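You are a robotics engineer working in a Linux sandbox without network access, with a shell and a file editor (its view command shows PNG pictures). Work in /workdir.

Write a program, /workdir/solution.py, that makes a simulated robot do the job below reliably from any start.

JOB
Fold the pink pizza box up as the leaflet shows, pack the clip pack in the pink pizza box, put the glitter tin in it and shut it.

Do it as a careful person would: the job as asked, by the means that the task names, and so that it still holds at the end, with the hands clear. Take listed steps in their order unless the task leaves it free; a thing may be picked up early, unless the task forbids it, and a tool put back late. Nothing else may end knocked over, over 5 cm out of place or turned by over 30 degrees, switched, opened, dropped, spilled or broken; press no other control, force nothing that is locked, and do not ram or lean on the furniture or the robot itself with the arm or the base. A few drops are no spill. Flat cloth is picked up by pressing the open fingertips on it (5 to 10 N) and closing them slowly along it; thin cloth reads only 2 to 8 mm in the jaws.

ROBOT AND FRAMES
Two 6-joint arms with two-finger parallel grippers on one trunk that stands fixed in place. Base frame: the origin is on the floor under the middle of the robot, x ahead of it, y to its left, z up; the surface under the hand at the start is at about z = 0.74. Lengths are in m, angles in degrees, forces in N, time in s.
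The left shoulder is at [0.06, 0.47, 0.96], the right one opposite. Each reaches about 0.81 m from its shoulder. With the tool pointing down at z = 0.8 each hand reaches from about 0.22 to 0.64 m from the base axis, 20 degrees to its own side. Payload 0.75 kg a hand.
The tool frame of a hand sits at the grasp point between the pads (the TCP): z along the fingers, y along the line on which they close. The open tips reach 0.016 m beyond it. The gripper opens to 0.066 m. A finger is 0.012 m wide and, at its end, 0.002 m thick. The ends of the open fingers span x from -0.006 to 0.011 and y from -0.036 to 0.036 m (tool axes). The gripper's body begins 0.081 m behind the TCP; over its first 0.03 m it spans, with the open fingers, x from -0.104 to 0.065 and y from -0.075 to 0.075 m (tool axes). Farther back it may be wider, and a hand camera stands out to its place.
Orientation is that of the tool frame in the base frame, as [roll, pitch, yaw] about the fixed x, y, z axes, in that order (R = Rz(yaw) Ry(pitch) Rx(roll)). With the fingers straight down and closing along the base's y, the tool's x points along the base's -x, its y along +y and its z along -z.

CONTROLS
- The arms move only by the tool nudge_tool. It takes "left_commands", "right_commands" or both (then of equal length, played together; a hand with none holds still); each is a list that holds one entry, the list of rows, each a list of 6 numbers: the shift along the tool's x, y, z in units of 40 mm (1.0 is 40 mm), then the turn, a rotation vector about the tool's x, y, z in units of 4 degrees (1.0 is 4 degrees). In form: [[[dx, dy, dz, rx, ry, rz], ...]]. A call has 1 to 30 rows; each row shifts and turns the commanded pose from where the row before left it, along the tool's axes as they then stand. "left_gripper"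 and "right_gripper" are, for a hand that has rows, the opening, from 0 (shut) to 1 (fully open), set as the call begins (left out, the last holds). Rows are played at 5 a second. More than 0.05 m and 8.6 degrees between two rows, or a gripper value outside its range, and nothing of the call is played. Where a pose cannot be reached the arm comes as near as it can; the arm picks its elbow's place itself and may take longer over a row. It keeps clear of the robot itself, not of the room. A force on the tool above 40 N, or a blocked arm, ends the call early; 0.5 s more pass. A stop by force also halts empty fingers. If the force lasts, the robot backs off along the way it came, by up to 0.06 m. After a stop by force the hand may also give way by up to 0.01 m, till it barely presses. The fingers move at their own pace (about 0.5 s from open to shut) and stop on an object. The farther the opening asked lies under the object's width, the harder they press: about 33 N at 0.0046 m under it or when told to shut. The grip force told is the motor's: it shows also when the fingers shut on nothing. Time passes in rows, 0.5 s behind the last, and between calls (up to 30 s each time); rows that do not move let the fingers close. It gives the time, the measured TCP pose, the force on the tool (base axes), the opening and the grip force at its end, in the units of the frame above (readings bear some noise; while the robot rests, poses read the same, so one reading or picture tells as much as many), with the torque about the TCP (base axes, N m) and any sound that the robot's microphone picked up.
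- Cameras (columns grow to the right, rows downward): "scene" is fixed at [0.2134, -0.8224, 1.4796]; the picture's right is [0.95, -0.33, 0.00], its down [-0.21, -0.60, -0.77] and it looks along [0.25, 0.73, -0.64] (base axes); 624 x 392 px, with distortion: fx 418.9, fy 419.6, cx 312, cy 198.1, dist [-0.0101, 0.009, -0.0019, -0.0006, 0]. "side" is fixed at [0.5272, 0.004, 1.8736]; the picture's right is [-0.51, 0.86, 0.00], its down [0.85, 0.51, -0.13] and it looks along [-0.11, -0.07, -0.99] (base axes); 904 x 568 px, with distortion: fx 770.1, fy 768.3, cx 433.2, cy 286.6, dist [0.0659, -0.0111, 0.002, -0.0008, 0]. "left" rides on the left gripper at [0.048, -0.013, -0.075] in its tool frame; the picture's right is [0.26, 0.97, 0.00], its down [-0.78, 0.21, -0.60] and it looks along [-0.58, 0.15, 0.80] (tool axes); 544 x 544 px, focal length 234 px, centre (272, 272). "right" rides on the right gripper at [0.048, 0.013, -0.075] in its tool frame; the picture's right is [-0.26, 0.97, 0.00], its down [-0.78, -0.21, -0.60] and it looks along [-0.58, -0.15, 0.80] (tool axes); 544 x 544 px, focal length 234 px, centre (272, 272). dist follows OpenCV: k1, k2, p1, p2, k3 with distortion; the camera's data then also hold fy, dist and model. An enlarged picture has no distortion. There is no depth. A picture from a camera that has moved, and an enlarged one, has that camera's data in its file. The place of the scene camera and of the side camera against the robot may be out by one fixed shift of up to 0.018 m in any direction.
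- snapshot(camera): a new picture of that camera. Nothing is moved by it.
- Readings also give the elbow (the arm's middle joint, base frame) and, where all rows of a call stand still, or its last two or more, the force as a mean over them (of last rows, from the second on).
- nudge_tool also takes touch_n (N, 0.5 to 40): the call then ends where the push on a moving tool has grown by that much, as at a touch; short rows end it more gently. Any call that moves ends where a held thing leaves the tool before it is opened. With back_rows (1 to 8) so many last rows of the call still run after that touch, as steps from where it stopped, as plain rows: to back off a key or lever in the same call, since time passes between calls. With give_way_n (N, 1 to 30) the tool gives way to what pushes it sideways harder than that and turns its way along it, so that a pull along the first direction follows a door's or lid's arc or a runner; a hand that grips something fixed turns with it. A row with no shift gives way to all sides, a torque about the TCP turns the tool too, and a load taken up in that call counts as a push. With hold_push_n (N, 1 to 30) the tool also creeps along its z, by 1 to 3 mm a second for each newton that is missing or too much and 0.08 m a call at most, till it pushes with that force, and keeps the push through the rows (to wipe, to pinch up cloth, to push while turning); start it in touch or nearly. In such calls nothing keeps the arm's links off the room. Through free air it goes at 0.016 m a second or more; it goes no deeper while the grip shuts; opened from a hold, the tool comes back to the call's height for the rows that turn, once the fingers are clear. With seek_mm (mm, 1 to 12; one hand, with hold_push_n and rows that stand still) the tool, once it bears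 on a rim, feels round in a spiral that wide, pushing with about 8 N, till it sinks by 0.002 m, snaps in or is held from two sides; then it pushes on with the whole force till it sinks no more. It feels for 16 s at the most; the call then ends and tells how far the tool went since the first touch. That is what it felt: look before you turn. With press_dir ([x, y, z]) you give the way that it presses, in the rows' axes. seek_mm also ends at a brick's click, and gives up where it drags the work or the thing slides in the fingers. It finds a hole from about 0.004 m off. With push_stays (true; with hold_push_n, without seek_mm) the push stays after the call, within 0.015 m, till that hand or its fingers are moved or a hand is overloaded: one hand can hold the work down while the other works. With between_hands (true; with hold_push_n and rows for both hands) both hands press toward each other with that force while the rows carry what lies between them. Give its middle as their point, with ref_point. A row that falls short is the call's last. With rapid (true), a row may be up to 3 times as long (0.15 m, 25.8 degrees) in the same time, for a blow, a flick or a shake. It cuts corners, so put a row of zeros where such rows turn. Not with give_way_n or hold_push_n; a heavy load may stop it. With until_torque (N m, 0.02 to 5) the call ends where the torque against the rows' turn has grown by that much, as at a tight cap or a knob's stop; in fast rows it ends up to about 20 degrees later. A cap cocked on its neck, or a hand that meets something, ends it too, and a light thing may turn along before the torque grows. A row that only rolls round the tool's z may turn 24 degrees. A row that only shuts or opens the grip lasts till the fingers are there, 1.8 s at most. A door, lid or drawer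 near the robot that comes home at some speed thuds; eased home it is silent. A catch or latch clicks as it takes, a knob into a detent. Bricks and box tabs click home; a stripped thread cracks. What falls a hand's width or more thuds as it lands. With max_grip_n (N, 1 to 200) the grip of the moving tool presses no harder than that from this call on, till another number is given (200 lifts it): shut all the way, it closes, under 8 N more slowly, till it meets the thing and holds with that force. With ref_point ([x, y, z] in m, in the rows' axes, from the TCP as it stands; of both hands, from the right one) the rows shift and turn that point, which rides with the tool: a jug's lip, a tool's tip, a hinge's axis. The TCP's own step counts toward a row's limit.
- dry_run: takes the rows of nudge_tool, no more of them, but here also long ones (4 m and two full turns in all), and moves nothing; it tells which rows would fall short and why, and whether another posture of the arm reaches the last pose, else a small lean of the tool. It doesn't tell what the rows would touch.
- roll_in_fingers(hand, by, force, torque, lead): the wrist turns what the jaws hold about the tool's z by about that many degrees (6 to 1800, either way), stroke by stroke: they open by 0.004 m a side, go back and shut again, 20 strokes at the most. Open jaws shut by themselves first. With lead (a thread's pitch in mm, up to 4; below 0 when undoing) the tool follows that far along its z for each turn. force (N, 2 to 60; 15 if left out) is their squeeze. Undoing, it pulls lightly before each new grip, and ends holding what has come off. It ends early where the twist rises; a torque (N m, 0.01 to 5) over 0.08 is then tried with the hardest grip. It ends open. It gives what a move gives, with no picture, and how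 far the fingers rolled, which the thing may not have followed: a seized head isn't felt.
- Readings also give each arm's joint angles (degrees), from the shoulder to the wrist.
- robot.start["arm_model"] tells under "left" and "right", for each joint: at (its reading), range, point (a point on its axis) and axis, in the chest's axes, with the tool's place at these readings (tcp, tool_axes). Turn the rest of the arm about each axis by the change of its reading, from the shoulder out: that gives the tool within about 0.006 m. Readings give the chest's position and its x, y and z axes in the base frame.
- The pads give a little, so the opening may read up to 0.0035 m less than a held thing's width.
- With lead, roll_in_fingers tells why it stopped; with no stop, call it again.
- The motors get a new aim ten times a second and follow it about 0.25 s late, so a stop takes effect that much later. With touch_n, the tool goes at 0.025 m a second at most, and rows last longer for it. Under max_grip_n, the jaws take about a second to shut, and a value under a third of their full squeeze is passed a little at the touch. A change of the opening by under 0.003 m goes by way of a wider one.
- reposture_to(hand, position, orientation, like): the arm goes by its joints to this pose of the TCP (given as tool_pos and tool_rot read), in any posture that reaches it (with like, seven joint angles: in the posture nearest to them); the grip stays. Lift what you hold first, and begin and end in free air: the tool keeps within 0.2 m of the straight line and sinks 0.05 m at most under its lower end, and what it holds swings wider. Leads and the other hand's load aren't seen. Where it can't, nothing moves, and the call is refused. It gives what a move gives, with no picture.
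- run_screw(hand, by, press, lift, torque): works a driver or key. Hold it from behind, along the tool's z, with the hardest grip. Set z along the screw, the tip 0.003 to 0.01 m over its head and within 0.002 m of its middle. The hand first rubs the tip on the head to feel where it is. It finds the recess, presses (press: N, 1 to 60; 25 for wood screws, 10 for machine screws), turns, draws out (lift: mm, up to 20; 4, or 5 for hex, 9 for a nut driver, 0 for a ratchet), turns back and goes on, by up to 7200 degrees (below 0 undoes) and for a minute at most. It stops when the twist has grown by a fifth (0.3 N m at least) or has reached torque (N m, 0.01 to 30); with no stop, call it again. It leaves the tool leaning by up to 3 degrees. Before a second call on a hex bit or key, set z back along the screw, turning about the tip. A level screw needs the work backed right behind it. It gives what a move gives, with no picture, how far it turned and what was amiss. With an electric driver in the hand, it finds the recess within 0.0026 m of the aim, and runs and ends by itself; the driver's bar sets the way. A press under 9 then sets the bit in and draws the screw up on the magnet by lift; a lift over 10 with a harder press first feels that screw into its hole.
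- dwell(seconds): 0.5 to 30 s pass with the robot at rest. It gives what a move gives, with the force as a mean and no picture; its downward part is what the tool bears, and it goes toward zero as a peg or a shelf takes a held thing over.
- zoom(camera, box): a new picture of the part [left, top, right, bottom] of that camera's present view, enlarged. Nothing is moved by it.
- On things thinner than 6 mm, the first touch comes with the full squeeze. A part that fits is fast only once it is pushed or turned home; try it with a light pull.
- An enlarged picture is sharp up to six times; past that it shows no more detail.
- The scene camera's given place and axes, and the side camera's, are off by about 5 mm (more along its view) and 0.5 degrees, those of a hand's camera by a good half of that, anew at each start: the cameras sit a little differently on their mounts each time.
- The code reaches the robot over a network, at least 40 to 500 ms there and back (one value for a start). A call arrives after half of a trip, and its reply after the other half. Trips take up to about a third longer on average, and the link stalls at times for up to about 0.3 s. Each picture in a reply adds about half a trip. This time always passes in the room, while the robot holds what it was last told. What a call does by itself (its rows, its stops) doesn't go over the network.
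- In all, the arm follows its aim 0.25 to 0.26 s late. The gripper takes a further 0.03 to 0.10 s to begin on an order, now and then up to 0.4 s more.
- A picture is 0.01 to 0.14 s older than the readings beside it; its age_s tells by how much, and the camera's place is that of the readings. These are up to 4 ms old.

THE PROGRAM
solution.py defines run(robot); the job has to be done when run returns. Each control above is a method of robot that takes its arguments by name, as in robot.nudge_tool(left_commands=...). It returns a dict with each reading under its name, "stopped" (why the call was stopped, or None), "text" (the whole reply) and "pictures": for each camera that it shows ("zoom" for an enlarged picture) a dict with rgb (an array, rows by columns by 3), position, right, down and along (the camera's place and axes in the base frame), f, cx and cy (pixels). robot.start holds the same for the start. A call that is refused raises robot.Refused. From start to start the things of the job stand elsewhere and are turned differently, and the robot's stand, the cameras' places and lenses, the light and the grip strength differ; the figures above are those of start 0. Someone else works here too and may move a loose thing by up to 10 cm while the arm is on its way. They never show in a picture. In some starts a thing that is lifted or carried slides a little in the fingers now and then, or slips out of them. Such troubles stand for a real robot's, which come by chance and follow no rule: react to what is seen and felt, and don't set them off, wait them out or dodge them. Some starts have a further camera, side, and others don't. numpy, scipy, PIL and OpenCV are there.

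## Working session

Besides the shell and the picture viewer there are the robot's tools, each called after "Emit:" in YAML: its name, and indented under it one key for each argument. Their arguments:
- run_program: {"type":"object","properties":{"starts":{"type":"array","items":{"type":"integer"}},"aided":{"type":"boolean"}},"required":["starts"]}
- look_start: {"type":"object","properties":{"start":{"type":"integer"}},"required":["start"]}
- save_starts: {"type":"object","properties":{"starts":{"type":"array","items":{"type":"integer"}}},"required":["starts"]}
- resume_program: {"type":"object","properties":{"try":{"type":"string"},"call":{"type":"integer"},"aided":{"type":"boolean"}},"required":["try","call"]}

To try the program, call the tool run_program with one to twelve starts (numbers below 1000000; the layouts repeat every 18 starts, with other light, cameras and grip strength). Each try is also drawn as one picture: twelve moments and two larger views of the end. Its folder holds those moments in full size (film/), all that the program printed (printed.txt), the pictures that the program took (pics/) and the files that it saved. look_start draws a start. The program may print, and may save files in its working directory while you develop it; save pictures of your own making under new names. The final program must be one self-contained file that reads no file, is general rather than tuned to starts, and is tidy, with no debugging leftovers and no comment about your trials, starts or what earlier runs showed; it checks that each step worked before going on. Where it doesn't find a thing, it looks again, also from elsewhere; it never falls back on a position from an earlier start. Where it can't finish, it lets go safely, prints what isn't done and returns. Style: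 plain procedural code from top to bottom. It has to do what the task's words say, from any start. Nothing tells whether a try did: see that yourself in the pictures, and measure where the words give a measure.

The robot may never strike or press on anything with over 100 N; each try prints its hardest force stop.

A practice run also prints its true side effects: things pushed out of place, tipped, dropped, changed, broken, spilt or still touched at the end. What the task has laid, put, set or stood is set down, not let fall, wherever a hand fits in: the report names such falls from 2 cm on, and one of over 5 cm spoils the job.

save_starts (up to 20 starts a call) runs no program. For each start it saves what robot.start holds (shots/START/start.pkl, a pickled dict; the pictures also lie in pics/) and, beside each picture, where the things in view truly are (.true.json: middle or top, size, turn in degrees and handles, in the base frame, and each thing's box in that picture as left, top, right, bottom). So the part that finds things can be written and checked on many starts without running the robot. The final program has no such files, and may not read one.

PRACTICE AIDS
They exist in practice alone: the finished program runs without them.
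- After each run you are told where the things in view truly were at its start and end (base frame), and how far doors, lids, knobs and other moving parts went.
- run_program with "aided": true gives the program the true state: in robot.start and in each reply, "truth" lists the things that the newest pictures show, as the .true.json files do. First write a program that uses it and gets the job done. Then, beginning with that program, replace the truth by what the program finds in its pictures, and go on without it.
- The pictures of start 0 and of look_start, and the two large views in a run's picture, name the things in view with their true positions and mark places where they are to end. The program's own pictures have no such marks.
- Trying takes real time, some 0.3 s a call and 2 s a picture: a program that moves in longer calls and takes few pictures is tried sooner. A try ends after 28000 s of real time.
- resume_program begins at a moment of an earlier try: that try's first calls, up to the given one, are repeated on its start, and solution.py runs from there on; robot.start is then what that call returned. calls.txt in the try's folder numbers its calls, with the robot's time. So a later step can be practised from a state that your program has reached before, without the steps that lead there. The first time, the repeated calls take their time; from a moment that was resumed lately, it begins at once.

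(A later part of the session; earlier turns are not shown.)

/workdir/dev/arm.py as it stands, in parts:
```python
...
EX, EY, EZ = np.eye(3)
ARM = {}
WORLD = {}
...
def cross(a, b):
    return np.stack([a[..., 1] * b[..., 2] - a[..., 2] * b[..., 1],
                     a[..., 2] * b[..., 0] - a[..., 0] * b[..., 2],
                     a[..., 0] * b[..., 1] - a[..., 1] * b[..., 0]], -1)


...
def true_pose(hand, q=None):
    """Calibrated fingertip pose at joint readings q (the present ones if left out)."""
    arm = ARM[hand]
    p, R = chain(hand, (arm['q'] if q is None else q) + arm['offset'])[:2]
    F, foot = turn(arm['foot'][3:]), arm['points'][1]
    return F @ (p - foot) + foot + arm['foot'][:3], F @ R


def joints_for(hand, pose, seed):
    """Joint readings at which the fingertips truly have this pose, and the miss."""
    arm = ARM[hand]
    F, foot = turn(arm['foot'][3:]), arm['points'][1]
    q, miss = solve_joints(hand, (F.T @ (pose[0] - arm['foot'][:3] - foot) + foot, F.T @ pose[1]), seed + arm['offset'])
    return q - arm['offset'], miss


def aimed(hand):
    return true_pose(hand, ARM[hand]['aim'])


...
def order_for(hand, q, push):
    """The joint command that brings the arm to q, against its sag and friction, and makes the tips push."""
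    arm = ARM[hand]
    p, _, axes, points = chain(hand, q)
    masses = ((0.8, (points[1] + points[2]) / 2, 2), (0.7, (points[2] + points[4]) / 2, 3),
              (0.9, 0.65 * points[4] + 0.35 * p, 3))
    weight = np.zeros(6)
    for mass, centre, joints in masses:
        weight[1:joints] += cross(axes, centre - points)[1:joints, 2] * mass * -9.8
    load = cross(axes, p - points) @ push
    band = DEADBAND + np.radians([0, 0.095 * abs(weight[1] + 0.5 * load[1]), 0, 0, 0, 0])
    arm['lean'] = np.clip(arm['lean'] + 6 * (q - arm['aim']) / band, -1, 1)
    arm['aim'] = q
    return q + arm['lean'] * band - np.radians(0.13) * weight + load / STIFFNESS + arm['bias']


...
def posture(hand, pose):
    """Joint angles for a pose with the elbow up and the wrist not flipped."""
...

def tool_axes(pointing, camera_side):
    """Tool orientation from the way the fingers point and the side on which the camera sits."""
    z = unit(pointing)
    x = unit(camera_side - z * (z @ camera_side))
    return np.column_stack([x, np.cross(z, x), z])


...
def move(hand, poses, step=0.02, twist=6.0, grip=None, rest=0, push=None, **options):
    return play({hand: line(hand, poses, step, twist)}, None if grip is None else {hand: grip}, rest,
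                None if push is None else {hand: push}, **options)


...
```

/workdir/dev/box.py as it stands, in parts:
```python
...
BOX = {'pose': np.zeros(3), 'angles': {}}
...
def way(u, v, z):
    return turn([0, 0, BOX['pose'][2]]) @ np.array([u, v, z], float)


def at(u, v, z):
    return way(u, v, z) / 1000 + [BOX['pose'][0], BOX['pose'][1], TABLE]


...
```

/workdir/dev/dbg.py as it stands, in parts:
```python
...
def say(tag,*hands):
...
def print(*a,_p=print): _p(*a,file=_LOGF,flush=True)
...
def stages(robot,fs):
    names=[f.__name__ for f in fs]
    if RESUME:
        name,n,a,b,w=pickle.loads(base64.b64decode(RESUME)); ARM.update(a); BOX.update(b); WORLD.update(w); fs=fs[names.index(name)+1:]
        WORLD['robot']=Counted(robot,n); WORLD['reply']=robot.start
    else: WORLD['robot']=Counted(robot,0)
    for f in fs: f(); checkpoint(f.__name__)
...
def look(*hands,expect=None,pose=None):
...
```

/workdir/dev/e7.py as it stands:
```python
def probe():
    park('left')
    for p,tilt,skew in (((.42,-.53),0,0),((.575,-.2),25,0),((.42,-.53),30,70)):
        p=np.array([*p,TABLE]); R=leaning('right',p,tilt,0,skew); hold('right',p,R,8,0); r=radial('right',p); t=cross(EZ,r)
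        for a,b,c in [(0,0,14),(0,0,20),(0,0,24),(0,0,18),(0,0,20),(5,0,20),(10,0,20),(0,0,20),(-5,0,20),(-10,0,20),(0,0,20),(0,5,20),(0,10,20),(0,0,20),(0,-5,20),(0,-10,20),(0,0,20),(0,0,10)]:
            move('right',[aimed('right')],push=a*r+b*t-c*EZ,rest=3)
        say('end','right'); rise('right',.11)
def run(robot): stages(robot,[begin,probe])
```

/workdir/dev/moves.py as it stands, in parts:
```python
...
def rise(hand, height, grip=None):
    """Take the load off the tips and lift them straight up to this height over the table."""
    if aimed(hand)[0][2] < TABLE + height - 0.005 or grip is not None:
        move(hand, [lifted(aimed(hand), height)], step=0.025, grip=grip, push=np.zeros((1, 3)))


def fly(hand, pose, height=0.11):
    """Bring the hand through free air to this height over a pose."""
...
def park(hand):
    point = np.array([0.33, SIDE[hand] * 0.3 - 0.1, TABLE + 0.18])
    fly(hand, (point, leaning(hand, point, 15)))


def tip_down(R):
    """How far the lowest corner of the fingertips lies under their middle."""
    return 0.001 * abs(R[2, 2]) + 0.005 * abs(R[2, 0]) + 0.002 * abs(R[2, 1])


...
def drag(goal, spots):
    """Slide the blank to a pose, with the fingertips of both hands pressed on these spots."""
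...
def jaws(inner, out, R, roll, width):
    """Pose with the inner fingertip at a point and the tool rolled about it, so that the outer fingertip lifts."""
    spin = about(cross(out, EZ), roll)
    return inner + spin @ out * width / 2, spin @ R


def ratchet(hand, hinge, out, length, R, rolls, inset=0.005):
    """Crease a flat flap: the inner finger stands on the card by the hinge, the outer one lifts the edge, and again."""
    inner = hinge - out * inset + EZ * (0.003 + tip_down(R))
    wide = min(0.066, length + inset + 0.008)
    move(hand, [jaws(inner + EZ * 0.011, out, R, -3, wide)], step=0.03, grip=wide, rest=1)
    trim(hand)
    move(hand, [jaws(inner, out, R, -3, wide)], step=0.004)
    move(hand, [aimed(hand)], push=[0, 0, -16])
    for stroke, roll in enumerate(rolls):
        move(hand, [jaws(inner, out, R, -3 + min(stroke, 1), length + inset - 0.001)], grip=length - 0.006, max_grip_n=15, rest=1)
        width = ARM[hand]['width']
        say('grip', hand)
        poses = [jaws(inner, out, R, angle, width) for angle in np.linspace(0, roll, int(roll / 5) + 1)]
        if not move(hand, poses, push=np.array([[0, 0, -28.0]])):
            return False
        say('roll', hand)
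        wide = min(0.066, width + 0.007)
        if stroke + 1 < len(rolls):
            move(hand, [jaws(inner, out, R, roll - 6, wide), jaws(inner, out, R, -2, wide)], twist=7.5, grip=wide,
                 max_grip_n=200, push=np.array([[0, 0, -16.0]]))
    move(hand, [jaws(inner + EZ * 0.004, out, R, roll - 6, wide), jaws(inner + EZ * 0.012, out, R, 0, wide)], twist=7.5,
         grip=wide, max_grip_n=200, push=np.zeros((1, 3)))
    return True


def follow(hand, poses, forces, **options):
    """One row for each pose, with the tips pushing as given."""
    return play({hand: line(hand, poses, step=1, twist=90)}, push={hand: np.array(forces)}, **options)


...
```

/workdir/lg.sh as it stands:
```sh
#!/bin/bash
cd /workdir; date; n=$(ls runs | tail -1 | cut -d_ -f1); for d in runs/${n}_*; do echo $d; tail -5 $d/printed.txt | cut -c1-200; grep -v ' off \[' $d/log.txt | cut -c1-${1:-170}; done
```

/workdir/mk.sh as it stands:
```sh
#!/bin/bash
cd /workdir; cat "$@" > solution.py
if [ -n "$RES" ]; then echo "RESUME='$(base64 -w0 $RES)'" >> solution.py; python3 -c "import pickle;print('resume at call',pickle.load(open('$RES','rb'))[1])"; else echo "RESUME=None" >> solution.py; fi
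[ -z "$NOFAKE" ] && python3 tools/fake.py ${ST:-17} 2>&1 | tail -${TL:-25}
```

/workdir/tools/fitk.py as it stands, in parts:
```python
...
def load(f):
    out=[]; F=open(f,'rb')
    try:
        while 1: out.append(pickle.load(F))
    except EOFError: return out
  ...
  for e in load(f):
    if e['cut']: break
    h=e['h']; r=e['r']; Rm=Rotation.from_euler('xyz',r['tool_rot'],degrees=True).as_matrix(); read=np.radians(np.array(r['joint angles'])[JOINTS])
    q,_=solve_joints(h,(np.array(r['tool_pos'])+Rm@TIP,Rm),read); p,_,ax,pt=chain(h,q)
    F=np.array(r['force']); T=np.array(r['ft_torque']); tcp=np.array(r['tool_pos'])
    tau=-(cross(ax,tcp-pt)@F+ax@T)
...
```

View /workdir/shots/17/pics/000_side.png

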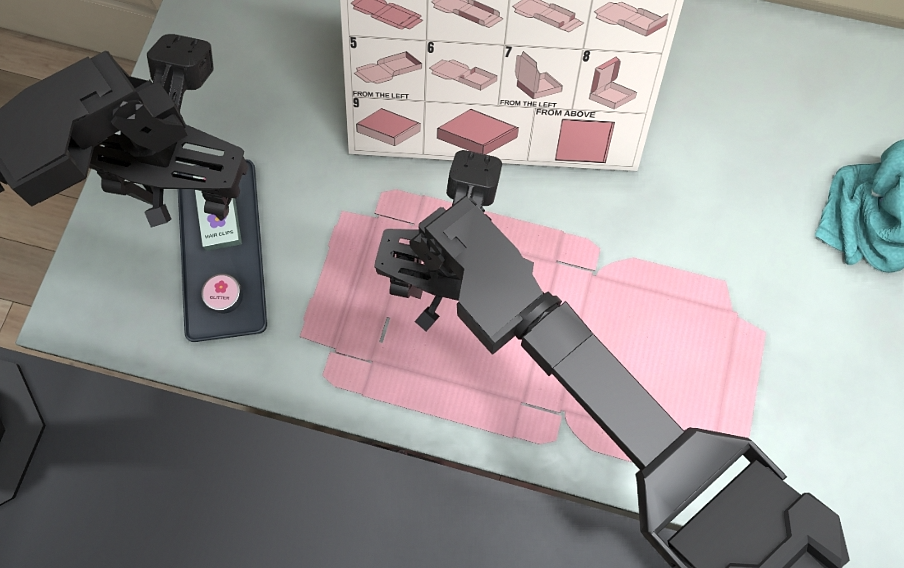

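```bash
cd /workdir; sed -i 's/((.575,-.2),25,0)/((.6,-.42),15,0)/' dev/e7.py; RES=runs/018_start17/cp_begin.pkl ./mk.sh dev/arm.py dev/box.py dev/dbg.py dev/cal0.py dev/moves.py dev/e7.py | head -2
```

```text
resume at call 26
fake ok t=101 calls=67
```

Emit:
resume_program:
  try: "018_start17"
  call: 26
  aided: true

```text
start 17: the program ran to its end; ended at 133 s after 67 calls; force stops 3, the hardest at 40 N; side effects: none; picture: runs/020_start17/film.png
truly, at the start (base frame, m): pink pizza box middle [0.391, -0.077, 0.741], turned 179.0 degrees; clip pack middle [0.44, 0.299, 0.754], turned -63.0 degrees; pink pizza box inside top [0.391, -0.079, 0.743], turned 179.0 degrees; glitter tin middle [0.325, 0.251, 0.754], turned -77.0 degrees; pink pizza box right side middle [0.265, -0.076, 0.741], turned to 0.0 degrees (shut 90.0, open 0.0); pink pizza box front wall middle [0.392, 0.054, 0.741], turned to -0.0 degrees (shut 90.0, open 0.0); pink pizza box right front ear middle [0.266, 0.056, 0.741], turned to -0.0 degrees (shut 90.0, open 0.0); pink pizza box back wall middle [0.39, -0.208, 0.741], turned to -0.0 degrees (shut 90.0, open 0.0); pink pizza box wall top middle [0.392, 0.082, 0.741], turned to -0.0 degrees (shut 90.0, open 0.0); pink pizza box right back ear middle [0.264, -0.207, 0.741], turned to 0.0 degrees (shut 90.0, open 0.0); pink pizza box left side middle [0.517, -0.078, 0.741], turned to 0.0 degrees (shut 90.0, open 0.0); pink pizza box inner wall middle [0.392, 0.109, 0.741], turned to 0.0 degrees (shut 90.0, open 0.0); goods tray middle [0.39, 0.278, 0.745], turned -67.0 degrees; pink pizza box left front ear middle [0.518, 0.054, 0.741], turned to -0.0 degrees (shut 90.0, open 0.0); pink pizza box left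 back ear middle [0.516, -0.209, 0.741], turned to 0.0 degrees (shut 90.0, open 0.0); pink pizza box lid middle [0.389, -0.334, 0.741], turned to 0.0 degrees (shut 90.0, open 0.0)
truly, at the end (base frame, m): pink pizza box middle [0.391, -0.077, 0.741], turned 179.0 degrees; clip pack middle [0.44, 0.299, 0.754], turned -63.0 degrees; pink pizza box inside top [0.391, -0.079, 0.743], turned 179.0 degrees; glitter tin middle [0.325, 0.251, 0.754], turned -77.0 degrees; pink pizza box lid flap middle [0.387, -0.456, 0.741], turned to 0.0 degrees (shut 90.0, open 0.0); goods tray middle [0.39, 0.278, 0.745], turned -67.0 degrees; pink pizza box inner wall middle [0.392, 0.109, 0.741], turned to 0.0 degrees (shut 90.0, open 0.0); pink pizza box wall top middle [0.392, 0.082, 0.741], turned to -0.0 degrees (shut 90.0, open 0.0); pink pizza box lid middle [0.389, -0.334, 0.741], turned to 0.0 degrees (shut 90.0, open 0.0); pink pizza box right front ear middle [0.266, 0.056, 0.741], turned to -0.0 degrees (shut 90.0, open 0.0); pink pizza box front wall middle [0.392, 0.054, 0.741], turned to -0.0 degrees (shut 90.0, open 0.0); pink pizza box left lid wing middle [0.505, -0.339, 0.741], turned to 0.0 degrees (shut 90.0, open 0.0); pink pizza box right lid wing middle [0.272, -0.337, 0.741], turned to 0.0 degrees (shut 90.0, open 0.0); teal t-shirt middle [0.693, -0.621, 0.772]; pink pizza box left front ear middle [0.518, 0.054, 0.741], turned to -0.0 degrees (shut 90.0, open 0.0); pink pizza box right side middle [0.265, -0.076, 0.741], turned to 0.0 degrees (shut 90.0, open 0.0)
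truly, parts that move: pink pizza box right side turns from 90 (shut) to 0 (open) degrees: 0 at the start, 0 to 0 on the way, 0 at the end; pink pizza box front wall turns from 90 (shut) to 0 (open) degrees: -0 at the start, -0 to -0 on the way, -0 at the end; pink pizza box right front ear turns from 90 (shut) to 0 (open) degrees: -0 at the start, -0 to -0 on the way, -0 at the end; pink pizza box back wall turns from 90 (shut) to 0 (open) degrees: -0 at the start, -0 to -0 on the way, -0 at the end; pink pizza box wall top turns from 90 (shut) to 0 (open) degrees: -0 at the start, -0 to -0 on the way, -0 at the end; pink pizza box right back ear turns from 90 (shut) to 0 (open) degrees: 0 at the start, 0 to 0 on the way, 0 at the end; pink pizza box left side turns from 90 (shut) to 0 (open) degrees: 0 at the start, 0 to 0 on the way, 0 at the end; pink pizza box inner wall turns from 90 (shut) to 0 (open) degrees: 0 at the start, 0 to 0 on the way, 0 at the end
```

```bash
cd /workdir; ./lg.sh 130; sed -i "s/F=np.array(r\['force'\])/F=np.array(r.get('mean force',r['force']))/; s/if e\['cut'\]: break/if e['cut']: print('cut'); continue/" tools/fitk.py; sed -i "s/    print(e\['n'\].*/    P=chain(h,e['aim'])[0]; rr=radial(h,p); M=np.array([rr,cross(EZ,rr),EZ]); I=lambda v,k=0:' '.join('%4.*f'%(k,x) for x in v); print(I(M@e['push']),'|',I(-M@F),'| d',I(np.degrees(d)[:5],2),'| e',I(M@(p-P)*1000,1),'| T',I(tau[3:5],1))/" tools/fitk.py; python3 tools/fitk.py runs/020_start17/servo.pkl | head -64
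```

```text
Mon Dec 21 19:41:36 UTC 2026
runs/020_start17
CUT stopped in row 4 (right hand): the force on the tool passed its limit at 40 N (the readings are from after the stop); the comm
end     t67 r 32,-449,1 e-0,-0,0 F0,2,11 w0.0  B391,-77,-1stops so far: 1, the hardest at 40 N
CUT stopped in row 3 (right hand): the force on the tool passed its limit at 40 N (the readings are from after the stop); the comm
end     t98 r 210,-341,2 e0,-0,0 F-2,-0,16 w0.0  B391,-77,-1stops so far: 2, the hardest at 40 N
CUT stopped in row 4 (right hand): the force on the tool passed its limit at 40 N (the readings are from after the stop); the comm
end     t131 r 32,-453,4 e-0,-0,-0 F-3,0,16 w0.0  B391,-77,-1stops so far: 3, the hardest at 40 N
CP probe 93
   0    0    0 |   -0   -0   -3 | d 0.05 -0.19 0.09 0.21 -0.50 | e -1.3  0.2 -0.3 | T -0.0 -0.1
   0    0   -8 |    1    1  -16 | d 0.06 0.64 0.32 0.21 -0.35 | e -1.2  0.1 -0.5 | T  0.1 -0.3
   0    0  -14 |    1    1  -25 | d 0.07 1.26 0.47 0.21 -0.20 | e -1.0  0.0 -0.7 | T  0.2 -0.3
   0    0  -20 |    2    0  -30 | d 0.09 1.93 0.61 0.22 -0.07 | e -1.0 -0.1 -0.7 | T -0.0 -0.4
   0    0  -24 |    1    1  -34 | d 0.25 2.33 0.74 -0.28 -0.05 | e -1.0 -0.0 -0.8 | T  0.1 -0.3
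   0    0  -18 |    1    0  -32 | d 0.14 1.69 0.56 0.05 -0.06 | e -0.9 -0.1 -0.8 | T -0.0 -0.4
   0    0  -20 |    2    0  -36 | d 0.08 1.90 0.63 0.22 -0.07 | e -0.9 -0.1 -0.8 | T  0.0 -0.5
   5   -0  -20 |    5    1  -29 | d 0.08 1.60 0.16 0.22 -0.39 | e -0.9 -0.1 -0.7 | T  0.1 -1.1
  10   -0  -20 |    9    1  -26 | d 0.07 1.25 -0.23 0.21 -0.84 | e -0.9  0.0 -0.7 | T  0.1 -1.8
   0    0  -20 |    2    0  -35 | d 0.08 1.90 0.63 0.22 -0.07 | e -0.9 -0.1 -0.8 | T  0.0 -0.4
  -5    0  -20 |   -2    1  -37 | d 0.09 2.23 1.07 0.22 0.26 | e -1.0 -0.1 -0.8 | T  0.1  0.3
cut
   0    0  -20 |    1   -1  -22 | d 0.14 0.96 0.37 -0.32 0.13 | e  0.2 -0.1 -0.2 | T -0.1 -0.3
   0    5  -20 |    0    0  -23 | d 0.66 0.96 0.36 -0.07 0.12 | e  0.2 -0.1 -0.2 | T  0.0 -0.1
   0   10  -20 |    1    2  -23 | d 1.17 0.95 0.38 0.18 0.11 | e  0.3 -0.1 -0.2 | T  0.4 -0.3
   0    0  -20 |    1   -1  -21 | d 0.08 0.96 0.37 -0.16 0.13 | e  0.2 -0.1 -0.2 | T -0.2 -0.2
  -0   -5  -20 |    0   -3  -21 | d -0.44 0.92 0.46 -0.42 -0.01 | e  0.1 -0.1 -0.2 | T -0.4 -0.1
  -0  -10  -20 |    1   -5  -21 | d -0.96 0.93 0.46 -0.67 -0.01 | e  0.1 -0.2 -0.2 | T -0.7 -0.2
   0    0  -20 |    1   -2  -23 | d 0.03 0.92 0.45 -0.00 -0.02 | e  0.1 -0.2 -0.2 | T -0.3 -0.2
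   0    0  -10 |    0   -2  -11 | d 0.07 0.06 0.16 -0.17 -0.16 | e -0.0 -0.1  0.0 | T -0.2  0.0
   0    0    0 |    1    0    1 | d 0.55 -1.67 -0.70 -0.16 0.28 | e  0.2 -3.4 -2.1 | T  0.0 -0.1
   0    0    0 |    7    0  -11 | d 0.11 -0.12 -0.23 0.07 -0.57 | e -1.7  0.1  0.1 | T  0.0 -1.0
   0    0   -8 |    7   -0  -22 | d 0.16 1.13 0.16 -0.11 -0.28 | e -1.5  0.0 -0.1 | T -0.1 -0.5
   0    0  -14 |    6    1  -26 | d 0.04 2.09 0.42 0.42 -0.03 | e -1.5 -0.1 -0.2 | T  0.0 -0.3
   0    0  -20 |    7    0  -33 | d 0.13 3.00 0.80 0.06 0.05 | e -1.4 -0.1 -0.2 | T  0.0 -0.0
cut
   0    0  -18 |   -0    0  -19 | d 0.05 1.32 0.55 -0.18 0.43 | e  0.0 -0.1  0.0 | T -0.1  0.9
   0    0  -20 |    1    0  -22 | d 0.05 1.55 0.70 -0.18 0.45 | e  0.1 -0.1 -0.1 | T -0.0  0.8
   5   -0  -20 |    4    0  -23 | d 0.10 1.28 0.29 -0.36 0.16 | e  0.1 -0.2 -0.2 | T  0.0  0.0
  10   -0  -20 |    8   -0  -20 | d 0.09 0.99 0.00 -0.36 -0.32 | e  0.1 -0.1 -0.1 | T -0.1 -0.8
   0    0  -20 |    2   -0  -23 | d 0.11 1.51 0.80 -0.36 0.29 | e  0.1 -0.2 -0.1 | T -0.0  0.7
  -5   -0  -20 |   -2    0  -27 | d 0.02 1.85 0.99 -0.00 0.93 | e  0.1 -0.2 -0.2 | T -0.0  1.5
 -10    0  -20 |   -3    0  -29 | d 0.10 2.14 1.36 -0.36 1.24 | e  0.0 -0.1 -0.1 | T  0.0  2.1
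   0    0  -20 |    2   -0  -24 | d 0.10 1.60 0.59 -0.36 0.62 | e  0.1 -0.2 -0.1 | T -0.0  0.7
   0    5  -20 |    1    2  -24 | d 0.83 1.60 0.59 0.08 0.62 | e  0.1 -0.1 -0.1 | T  0.2  0.7
   0   10  -20 |    1    3  -23 | d 1.53 1.60 0.59 0.66 0.61 | e  0.1 -0.1 -0.1 | T  0.5  0.8
   0    0  -20 |    1   -0  -23 | d -0.02 1.61 0.56 0.13 0.63 | e  0.0 -0.1 -0.1 | T -0.0  0.9
  -0   -5  -20 |    1   -1  -22 | d -0.76 1.61 0.56 -0.26 0.63 | e  0.0 -0.1 -0.1 | T -0.2  0.7
  -0  -10  -20 |    1   -4  -20 | d -1.54 1.58 0.67 -0.52 0.45 | e  0.0 -0.1  0.0 | T -0.6  0.8
   0    0  -20 |    1   -0  -22 | d 0.01 1.55 0.70 -0.00 0.45 | e  0.1 -0.1 -0.1 | T -0.0  0.7
   0    0  -10 |    2   -0  -16 | d 0.05 0.29 0.08 -0.18 0.31 | e  0.0 -0.1  0.0 | T  0.0  0.1
   0    0    0 |   -1   -0    2 | d 0.03 -1.92 -1.29 -0.42 0.53 | e -1.5 -0.3 -3.3 | T -0.0  0.3
   0    0    0 |    6    0   -8 | d -0.07 0.14 -0.74 0.50 0.09 | e -0.2 -0.0  0.7 | T  0.3 -1.1
   0    0   -8 |    7    1  -20 | d 0.10 0.81 -0.46 -0.03 -0.26 | e -0.1 -0.2  0.5 | T -0.1 -1.8
   0    0  -14 |    6    0  -25 | d 0.35 1.16 -0.03 -0.26 -0.92 | e  0.1 -0.3  0.4 | T -0.5 -2.3
   0    0  -20 |    6    1  -31 | d 0.35 1.78 0.11 -0.46 -0.99 | e  0.1 -0.3  0.4 | T -0.7 -2.6
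cut
   0    0  -18 |   -1    0  -16 | d 0.02 0.72 0.37 -0.30 -0.43 | e -0.0 -0.1 -0.1 | T -0.9 -1.0
   0    0  -20 |    2    1  -21 | d 0.02 0.89 0.38 -0.48 -0.37 | e  0.1 -0.2 -0.2 | T -0.7 -1.5
   5   -0  -20 |    4   -0  -20 | d 0.02 0.64 -0.06 -0.26 -0.53 | e  0.1 -0.2 -0.2 | T -0.5 -1.9
  10   -0  -20 |    8   -0  -17 | d 0.02 0.35 -0.40 0.10 -0.80 | e  0.2 -0.2 -0.2 | T -0.0 -2.1
   0    0  -20 |    2    1  -22 | d 0.02 0.84 0.48 -0.34 -0.48 | e  0.2 -0.2 -0.2 | T -0.9 -1.5
  -5    0  -20 |   -1    1  -24 | d 0.19 1.12 0.67 -1.27 -0.25 | e  0.1 -0.2 -0.1 | T -1.3 -1.4
 -10    0  -20 |   -6    2  -27 | d 0.20 1.38 1.09 -1.50 -0.09 | e  0.0 -0.3 -0.1 | T -1.8 -0.9
   0    0  -20 |    0    0  -21 | d 0.13 0.86 0.35 -0.73 -0.50 | e  0.1 -0.1 -0.1 | T -1.0 -1.5
   0    5  -20 |    1    2  -23 | d 0.61 0.96 0.48 -0.50 -0.20 | e  0.0 -0.2 -0.1 | T -1.0 -1.3
   0   10  -20 |    1    6  -22 | d 1.23 1.00 0.58 -0.70 -0.03 | e  0.1 -0.1 -0.1 | T -0.7 -0.7
   0    0  -20 |    1    1  -21 | d 0.19 0.84 0.32 -0.90 -0.52 | e  0.1 -0.2 -0.1 | T -0.9 -1.5
  -0   -5  -20 |    1   -2  -22 | d -0.42 0.75 0.31 -0.58 -0.79 | e  0.0 -0.3 -0.2 | T -1.0 -2.0
  -0  -10  -20 |    2   -4  -21 | d -0.95 0.68 0.17 -0.69 -1.03 | e  0.0 -0.3 -0.2 | T -1.1 -2.3
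   0    0  -20 |    2    0  -23 | d 0.09 0.82 0.46 -0.47 -0.55 | e  0.1 -0.2 -0.2 | T -0.9 -1.7
   0    0  -10 |    3    0  -16 | d 0.09 0.02 0.12 -0.27 -0.33 | e  0.0 -0.2 -0.1 | T -0.5 -1.3
   0    0    0 |   -0    1    2 | d -0.15 -1.66 -0.55 0.14 0.27 | e  0.1 -0.5 -2.4 | T  0.2  0.2
0 [71.36  0.   -0.1 ] res 0.3103207423242541
```

```bash
cd /workdir
cat tools/maps.py; python3 -c "
import pickle,numpy as np
s=pickle.load(open('shots/17/start.pkl','rb')); print(np.round(s['arm_model']['right']['range']))"
```

```text
import sys; sys.path.insert(0,'tools')
from rect import *; from mont import mont
import pickle
S=0.33
xs=1.0-np.arange(int(1000*S))/1000/S; ys=0.6-np.arange(int(1300*S))/1000/S
P=np.zeros((len(xs),len(ys),3)); P[...,0]=xs[:,None]; P[...,1]=ys[None]; P[...,2]=0.74
ims=[]
for s in range(18):
    d=pickle.load(open(f'shots/{s}/start.pkl','rb'))
    out=np.zeros(P.shape,np.uint8)
    for cam in ['scene','side']:
        p=d['pictures'][cam]; m=project(p,P).astype(np.float32)
        im=cv2.remap(p['rgb'][:,:,::-1].copy(),m[...,0],m[...,1],cv2.INTER_LINEAR)
        ok=(im.max(2)>95)|(out.max(2)<im.max(2)); out[ok]=im[ok]
    px=lambda x,y:(int((0.6-y)*1000*S),int((1-x)*1000*S))
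    for y in (.47,-.47): cv2.circle(out,px(.06,y),int(570*S),(0,255,255),1); cv2.circle(out,px(.06,y),3,(0,255,255),-1)
    cv2.line(out,px(.17,.6),px(.17,-.6),(255,255,0),1)
    cv2.putText(out,str(s),(10,30),0,1,(0,255,255),2); ims.append(out)
cv2.imwrite('view/a.png',mont(ims,5,390))
log=pickle.load(open(f'runs/005_start17/log.pkl','rb'))
print([l for l in log[3]['r']['text'].split('\n') if l.startswith('left')]); print(log[3]['r']['stopped'])
[[-175.  175.]
 [-104.   70.]
 [   0.    0.]
 [   2.  178.]
 [-175.  175.]
 [-105.  126.]
 [-175.  175.]]
```

View /workdir/view/sideA.png

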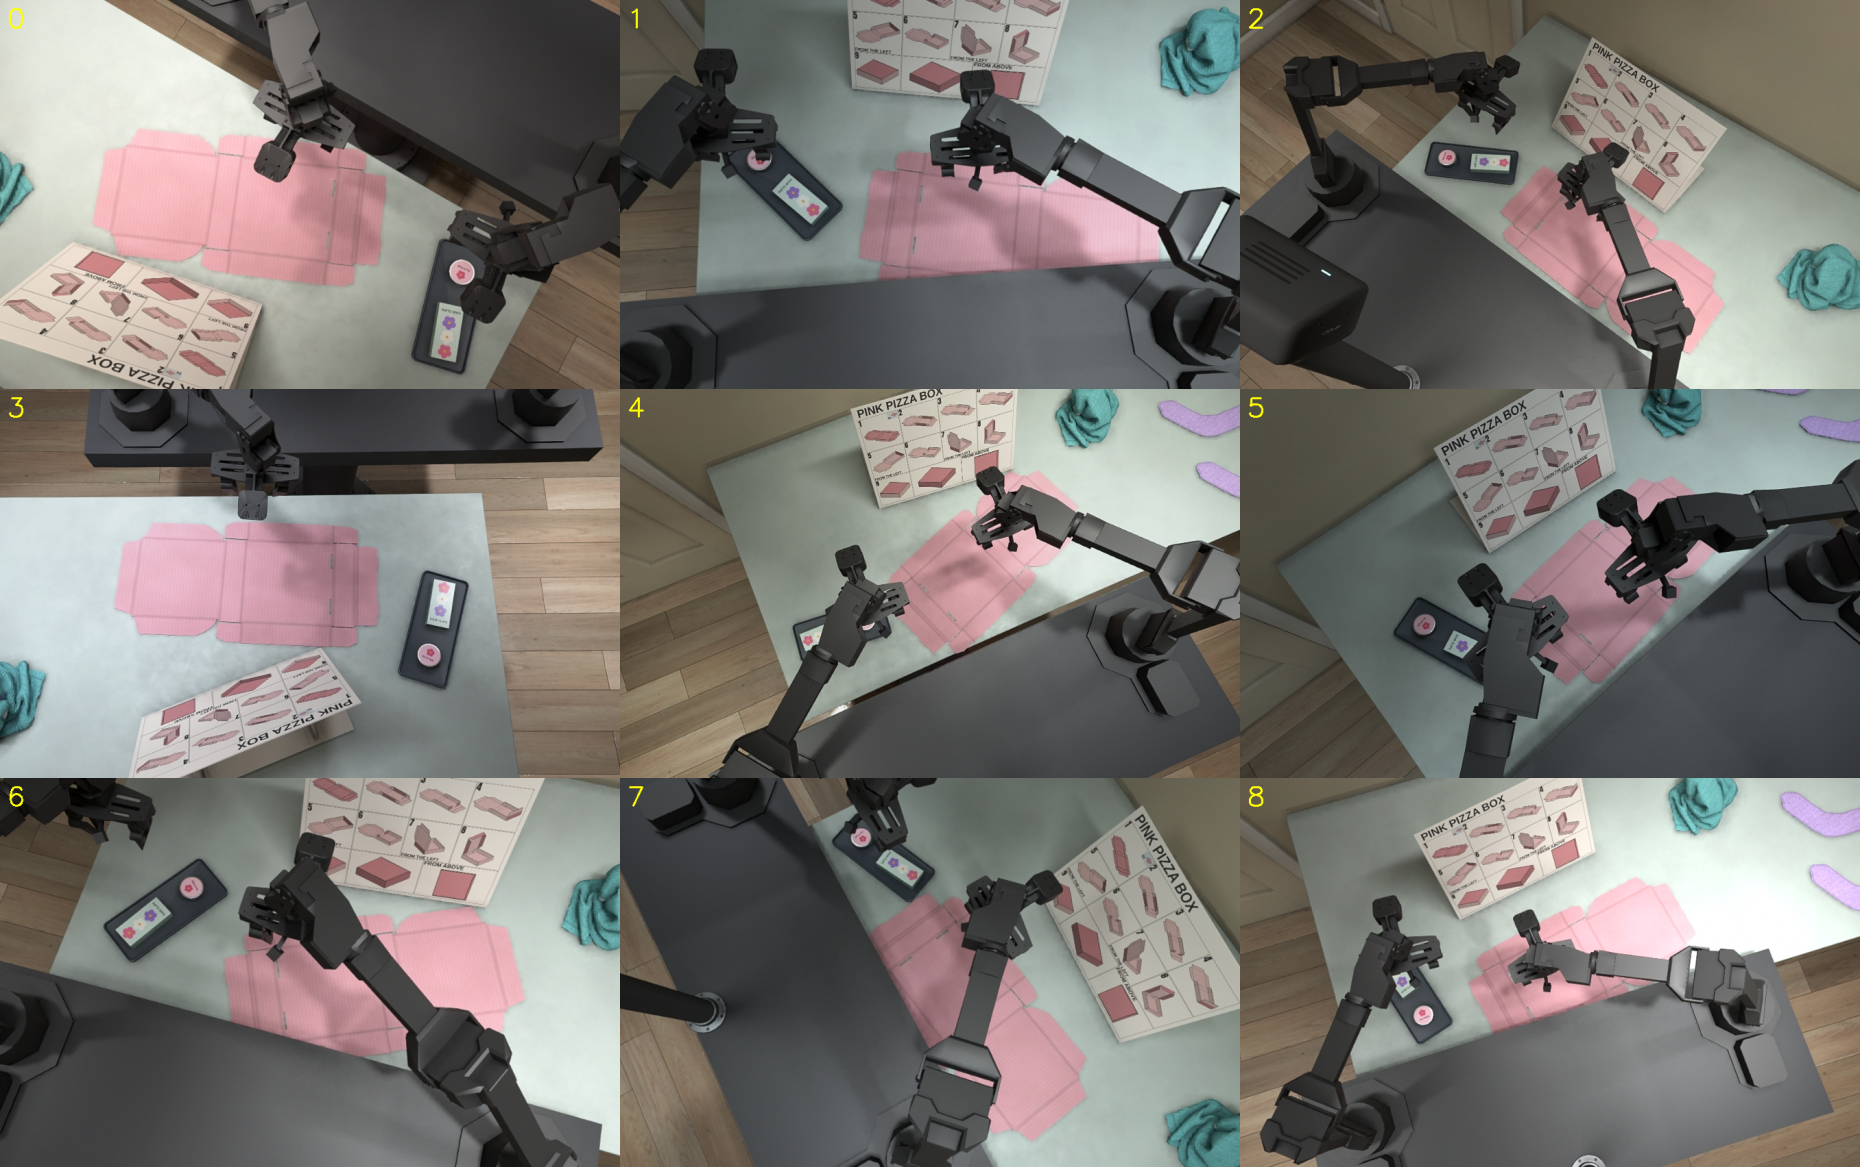

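```bash
cd /workdir; sed -i 's/^STIFFNESS = .*/STIFFNESS = np.array([80.0, 240.0, 260.0, 65.0, 110.0, 30.0])/' dev/arm.py
python3 - <<'E'
s=open('dev/arm.py').read()
s=s.replace("""    return q + arm['lean'] * band - np.radians(0.13) * weight""","""    band[1:3] /= 1 + (push[2] / 26) ** 2
    return q + arm['lean'] * band - np.radians(0.13) * weight""")
s=s.replace('''def tool_axes(''','''def ease(hand, poses):
    """How well the arm gets through these poses: 1 when far from a stretched elbow or straight wrist, under 0 not at all."""
    q, worst = posture(hand, poses[0]), 1.0
    if q is None:
        return -9.0
    for pose in poses:
        q, miss = joints_for(hand, pose, q)
        if miss > 0.001:
            return -5.0
        angles = np.degrees(q)
        worst = min(worst, (abs(angles[4]) - 4) / 14, (angles[2] - 24) / 12, (168 - max(abs(angles[3]), abs(angles[5]))) / 15)
    return worst


def tool_axes(''')
open('dev/arm.py','w').write(s)
s=open('dev/moves.py').read()
a=s.index('def ratchet('); b=s.index('def follow(')
s=s[:a]+'''def set_after(angle):
    """The angle at which a crease stays after it was bent this far."""
    return max(0.0, 0.58 * (angle - 14))


def stroke_plan(length, rest, inset, top_roll, goal):
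    """Flap angle, roll and opening, step by step, while the outer finger carries a flap's edge round its hinge."""
    steps, depth = [], length * np.sin(np.radians(rest))
    for angle in np.arange(rest, goal + 1, 1.0):
        x, z = inset + length * np.cos(np.radians(angle)), length * np.sin(np.radians(angle))
        roll = np.degrees(np.arctan2(z, x) - np.arcsin(min(1, depth / np.hypot(x, z))))
        if angle > 88:
            roll = min(roll, steps[-1][1]) if steps else 0.0
        width = x * np.cos(np.radians(roll)) + z * np.sin(np.radians(roll))
        if roll > top_roll or width < 0.004:
            break
        steps.append((angle, roll, width))
    return steps


def stroke(hand, inner, out, R, length, rest, inset, goal):
    """One stroke with the inner fingertip standing on the card; gives the angle reached, None if the edge was lost."""
    flat = rest < 2
    steps = stroke_plan(length, rest, inset, 21 if flat else 40, goal)
    wide, level = min(0.066, steps[0][2] + 0.008), -2.5 if rest < 8 else -1.5
    move(hand, [jaws(inner + EZ * 0.006, out, R, level, wide)], step=0.02, twist=7.5, grip=wide, max_grip_n=200, push=np.zeros((1, 3)))
    move(hand, [jaws(inner + EZ * 0.002, out, R, level, wide), jaws(inner, out, R, level, wide), jaws(inner, out, R, level, wide)],
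         push=np.array([[0, 0, 0], [0, 0, -10], [0, 0, -24.0]]))
    say('stand', hand)
    move(hand, [jaws(inner, out, R, level, steps[0][2])], grip=steps[0][2] - 0.01, max_grip_n=WORLD.get('G', 12), rest=1)
    say('grip%.0f' % (steps[0][2] * 1000), hand)
    if ARM[hand]['width'] < steps[0][2] - 0.008:
        return None
    shift = ARM[hand]['width'] - steps[0][2]
    parts = [[step for step in steps if step[0] <= 88]] + [[step for step in steps if low < step[0] <= low + 30] for low in (88, 118, 148)]
    for part in filter(None, parts):
        rows = [part[k] for k in np.linspace(0, len(part) - 1, 2 + int(max(part[-1][1] - part[0][1], 0.5 * len(part)) / 6)).astype(int)[1:]]
        poses = [jaws(inner, out, R, roll, width + shift) for _, roll, width in rows]
        if not move(hand, poses, twist=8, grip=max(0, part[-1][2] - 0.008), max_grip_n=WORLD.get('G', 12) if part[0][0] <= 88 else 20):
            return None
        say('a%.0f r%.0f w%.0f' % (part[-1][0], part[-1][1], part[-1][2] * 1000), hand)
    angle, roll, width = steps[-1]
    move(hand, [jaws(inner + EZ * 0.003, out, R, roll, (width + 0.066) / 2), jaws(inner + EZ * 0.005, out, R, max(0, roll - 7), 0.066)],
         step=0.03, twist=8, grip=0.066, max_grip_n=200, push=np.zeros((1, 3)))
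    return angle


def crease(hand, name, hinge, out, length, goal):
    """Bend a flat-lying flap up, stroke by stroke, until it has been bent to the goal."""
    along = cross(out, EZ)
    tools = [tool_axes(along * tilt - EZ, along * side) for tilt in (0, 0.15, -0.15, 0.3, -0.3, 0.45, -0.45) for side in (1, -1)]
    scores = [ease(hand, [jaws(hinge - out * 0.01, out, R, roll, 0.055) for roll in range(-2, 44, 5)]) - 0.5 * (1 + R[2, 2]) for R in tools]
    R = tools[int(np.argmax(scores))]
    print(name, np.round(scores, 2))
    rest = BOX['angles'].get(name, 0)
    fly(hand, jaws(hinge, out, R, 0, 0.055), 0.07)
    for _ in range(6):
        inset = 0.005 if rest < 2 else min(0.057 - length * np.cos(np.radians(rest)), length + 0.002)
        inner = hinge - out * inset + EZ * (0.003 + tip_down(R))
        angle = stroke(hand, inner, out, R, length, rest, inset, goal)
        say('out %.0f' % set_after(angle or 0), hand)
        if angle is None or angle > goal - 3:
            break
        rest = max(rest, set_after(angle))
        hinge = hinge + (true_pose(hand)[0] - aimed(hand)[0]) * [0, 0, 0]
    rise(hand, 0.08)


'''+s[b:]
open('dev/moves.py','w').write(s)
E
cat > dev/e8.py <<'E'
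def place():
    goal = np.array([.35, -0.125, 0.0])
    drag(goal, {'left': (-30, 90), 'right': (0, -200)})
    look('left', 'right', pose=goal); say('drag'); park('left')
def far_wing():
    crease('right','far wing',at(97,-270,0),way(1,0,0),.0415,175); look('right',expect={'far wing':90}); say('set')
def far_side():
    crease('right','far',at(101.5,-50,0),way(1,0,0),.0492,140); look('right',expect={'far':72}); say('set')
def flap():
    crease('right','flap',at(0,-359,0),way(0,-1,0),.0415,175); look('right',expect={'flap':90}); say('set')
def run(robot): stages(robot,[begin,place,far_side,far_wing,flap])
E
cat > e.sh <<'E'
#!/bin/bash
cd /workdir; ./mk.sh dev/arm.py dev/box.py dev/dbg.py dev/cal0.py dev/moves.py dev/$1.py
E
chmod +x e.sh; RES=runs/018_start17/cp_begin.pkl ./e.sh e8; cut -c1-110 /tmp/fake/log.txt | grep -v -e ^stand -e ^grip
```

```text
resume at call 26
fake ok t=153 calls=113
  stroke:587>crease>far_side right table 25
  stroke:587>crease>far_wing right table 22
  stroke:587>crease>flap right table 26
drag    t12  B391,-77,-1
CP place 35
far [ 1.  -5.   1.  -5.   0.9 -5.   1.  -5.   0.1 -5.   1.  -5.  -5.  -5. ]
a23 r21 w54 t21 r 122,-50,14 e-0,-0,0 F-1,-0,0 w55.8  B391,-77,-1
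out 5   t22 r 129,-50,17 e-0,0,0 F-1,-0,0 w66.0  B391,-77,-1
a51 r40 w54 t28 r 114,-50,21 e0,0,0 F-1,-0,0 w56.4  B391,-77,-1
out 22  t29 r 121,-50,27 e0,0,0 F-1,-0,0 w66.0  B391,-77,-1
a71 r40 w51 t36 r 110,-50,20 e0,0,0 F-1,-0,0 w52.9  B391,-77,-1
out 33  t37 r 118,-50,27 e-0,0,-0 F-1,-0,0 w66.0  B391,-77,-1
a88 r40 w45 t43 r 103,-50,18 e0,0,0 F-1,-0,0 w46.9  B391,-77,-1
a118 r40 w22 t45 r 94,-50,11 e-0,0,0 F-1,-0,0 w24.1  B391,-77,-1
a139 r40 w4 t46 r 87,-50,5 e0,0,0 F-1,-0,0 w10.0  B391,-77,-1
out 72  t47 r 114,-50,27 e0,0,0 F-1,-0,0 w66.0  B391,-77,-1
set     t48  B391,-77,-1
CP far_side 59
far wing [ 0.2 -5.   1.  -5.  -5.  -5.   1.  -5.  -5.   0.9  1.  -5.  -5.   1. ]
a23 r21 w46 t55 r 114,-270,13 e-0,0,0 F-1,-0,0 w48.1  B391,-77,-1
out 5   t56 r 124,-270,17 e-0,0,0 F-1,-0,0 w66.0  B391,-77,-1
a59 r40 w51 t62 r 101,-270,21 e-0,-0,-0 F-1,-0,0 w53.2  B391,-77,-1
out 26  t64 r 109,-270,28 e0,0,0 F-1,-0,0 w66.0  B391,-77,-1
a87 r39 w43 t70 r 94,-270,18 e0,0,0 F-1,-0,0 w45.1  B391,-77,-1
a117 r39 w24 t71 r 87,-270,12 e0,0,0 F-1,-0,0 w25.9  B391,-77,-1
a144 r39 w5 t73 r 79,-270,6 e0,0,0 F-1,-0,0 w10.0  B391,-77,-1
out 76  t74 r 105,-270,27 e0,-0,-0 F-1,-0,0 w66.0  B391,-77,-1
a88 r2 w46 t79 r 77,-270,5 e0,0,-0 F-1,-0,0 w48.4  B391,-77,-1
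a118 r-9 w18 t80 r 62,-270,3 e0,0,0 F-1,-0,0 w20.2  B391,-77,-1
a123 r-20 w8 t81 r 57,-270,3 e0,0,0 F-1,-0,0 w10.0  B391,-77,-1
out 63  t83 r 86,-270,10 e-0,0,0 F-1,-0,0 w66.0  B391,-77,-1
a88 r2 w46 t87 r 77,-270,5 e-0,-0,0 F-1,-0,0 w48.4  B391,-77,-1
a118 r-9 w18 t89 r 62,-270,3 e-0,-0,0 F-1,-0,0 w20.2  B391,-77,-1
a123 r-20 w8 t90 r 57,-270,3 e0,-0,-0 F-1,-0,0 w10.0  B391,-77,-1
out 63  t91 r 86,-270,10 e0,0,0 F-1,-0,0 w66.0  B391,-77,-1
a88 r2 w46 t96 r 77,-270,5 e-0,-0,-0 F-1,-0,0 w48.4  B391,-77,-1
a118 r-9 w18 t97 r 62,-270,3 e0,0,0 F-1,-0,0 w20.2  B391,-77,-1
a123 r-20 w8 t98 r 57,-270,3 e0,0,0 F-1,-0,0 w10.0  B391,-77,-1
out 63  t100 r 86,-270,10 e-0,-0,0 F-1,-0,0 w66.0  B391,-77,-1
set     t101  B391,-77,-1
CP far_wing 99
flap [ 1.  -5.   1.  -9.   0.8 -5.   1.  -9.  -0.1 -0.3  1.  -9.  -9.  -9. ]
a23 r21 w46 t108 r 0,-376,12 e-0,-0,-0 F-1,-0,0 w48.1  B391,-77,-1
out 5   t109 r 0,-386,17 e-0,0,0 F-1,-0,0 w66.0  B391,-77,-1
a59 r40 w51 t115 r 0,-363,20 e0,0,0 F-1,-0,0 w53.2  B391,-77,-1
out 26  t116 r 0,-371,27 e0,0,-0 F-1,-0,0 w66.0  B391,-77,-1
a87 r39 w43 t122 r 0,-356,18 e0,0,0 F-1,-0,0 w45.1  B391,-77,-1
a117 r39 w24 t123 r -0,-349,12 e0,0,0 F-1,-0,0 w25.9  B391,-77,-1
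a144 r39 w5 t125 r -0,-341,5 e0,0,0 F-1,-0,0 w10.0  B391,-77,-1
out 76  t126 r 0,-367,27 e0,0,0 F-1,-0,0 w66.0  B391,-77,-1
a88 r2 w46 t131 r -0,-339,5 e0,0,0 F-1,-0,0 w48.4  B391,-77,-1
a118 r-9 w18 t132 r 0,-324,3 e0,0,0 F-1,-0,0 w20.2  B391,-77,-1
a123 r-20 w8 t133 r 0,-319,3 e0,0,0 F-1,-0,0 w10.0  B391,-77,-1
out 63  t135 r 0,-349,9 e0,0,0 F-1,-0,0 w66.0  B391,-77,-1
a88 r2 w46 t139 r -0,-339,5 e0,0,0 F-1,-0,0 w48.4  B391,-77,-1
a118 r-9 w18 t141 r 0,-324,3 e0,0,0 F-1,-0,0 w20.2  B391,-77,-1
a123 r-20 w8 t142 r 0,-319,3 e0,0,0 F-1,-0,0 w10.0  B391,-77,-1
out 63  t143 r 0,-349,9 e-0,-0,0 F-1,-0,0 w66.0  B391,-77,-1
a88 r2 w46 t148 r -0,-339,5 e0,0,0 F-1,-0,0 w48.4  B391,-77,-1
a118 r-9 w18 t149 r 0,-324,3 e0,0,0 F-1,-0,0 w20.2  B391,-77,-1
a123 r-20 w8 t150 r 0,-319,3 e0,0,0 F-1,-0,0 w10.0  B391,-77,-1
out 63  t152 r 0,-349,9 e0,0,0 F-1,-0,0 w66.0  B391,-77,-1
set     t153  B391,-77,-1
CP flap 139
```

```bash
cd /workdir; python3 - <<'E'
s=open('dev/moves.py').read()
a=s.index("        if angle > 88:\n            roll = min"); b=s.index("        steps.append((angle")
s=s[:a]+'''        if angle > 88 and steps:
            roll = steps[-1][1] + (steps[-1][1] < 27)
        width = x * np.cos(np.radians(roll)) + z * np.sin(np.radians(roll))
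        if roll > top_roll or width < 0.002:
            break
        if angle - roll > 90:
            width = inset * np.sin(np.radians(angle)) / np.sin(np.radians(angle - roll))
'''+s[b:]
s=s.replace("for _ in range(6):\n        inset","for _ in range(5):\n        inset").replace("if angle is None or angle > goal - 3:","if angle is None or angle > goal - 8:")
open('dev/moves.py','w').write(s)
E
RES=runs/018_start17/cp_begin.pkl ./e.sh e8; cut -c1-50 /tmp/fake/log.txt | grep -v -e ^stand -e ^grip | sed -n 19,26p
```

```text
resume at call 26
fake ok t=122 calls=87
  stroke:589>crease>far_side right table 26
  stroke:589>crease>far_wing right table 24
  stroke:589>crease>flap right table 28
a59 r40 w51 t62 r 101,-270,21 e-0,-0,-0 F-1,-0,0 w
out 26  t64 r 109,-270,28 e0,0,0 F-1,-0,0 w66.0  B
a87 r39 w43 t70 r 94,-270,18 e0,0,0 F-1,-0,0 w45.1
a117 r39 w24 t71 r 87,-270,12 e0,0,0 F-1,-0,0 w25.
a147 r39 w11 t73 r 82,-270,8 e0,0,0 F-1,-0,0 w13.3
out 77  t74 r 105,-270,27 e-0,0,0 F-1,-0,0 w66.0  
a87 r1 w46 t79 r 77,-270,5 e0,-0,0 F-1,-0,0 w48.3 
a117 r27 w39 t81 r 71,-270,14 e0,0,0 F-1,-0,0 w40.
```

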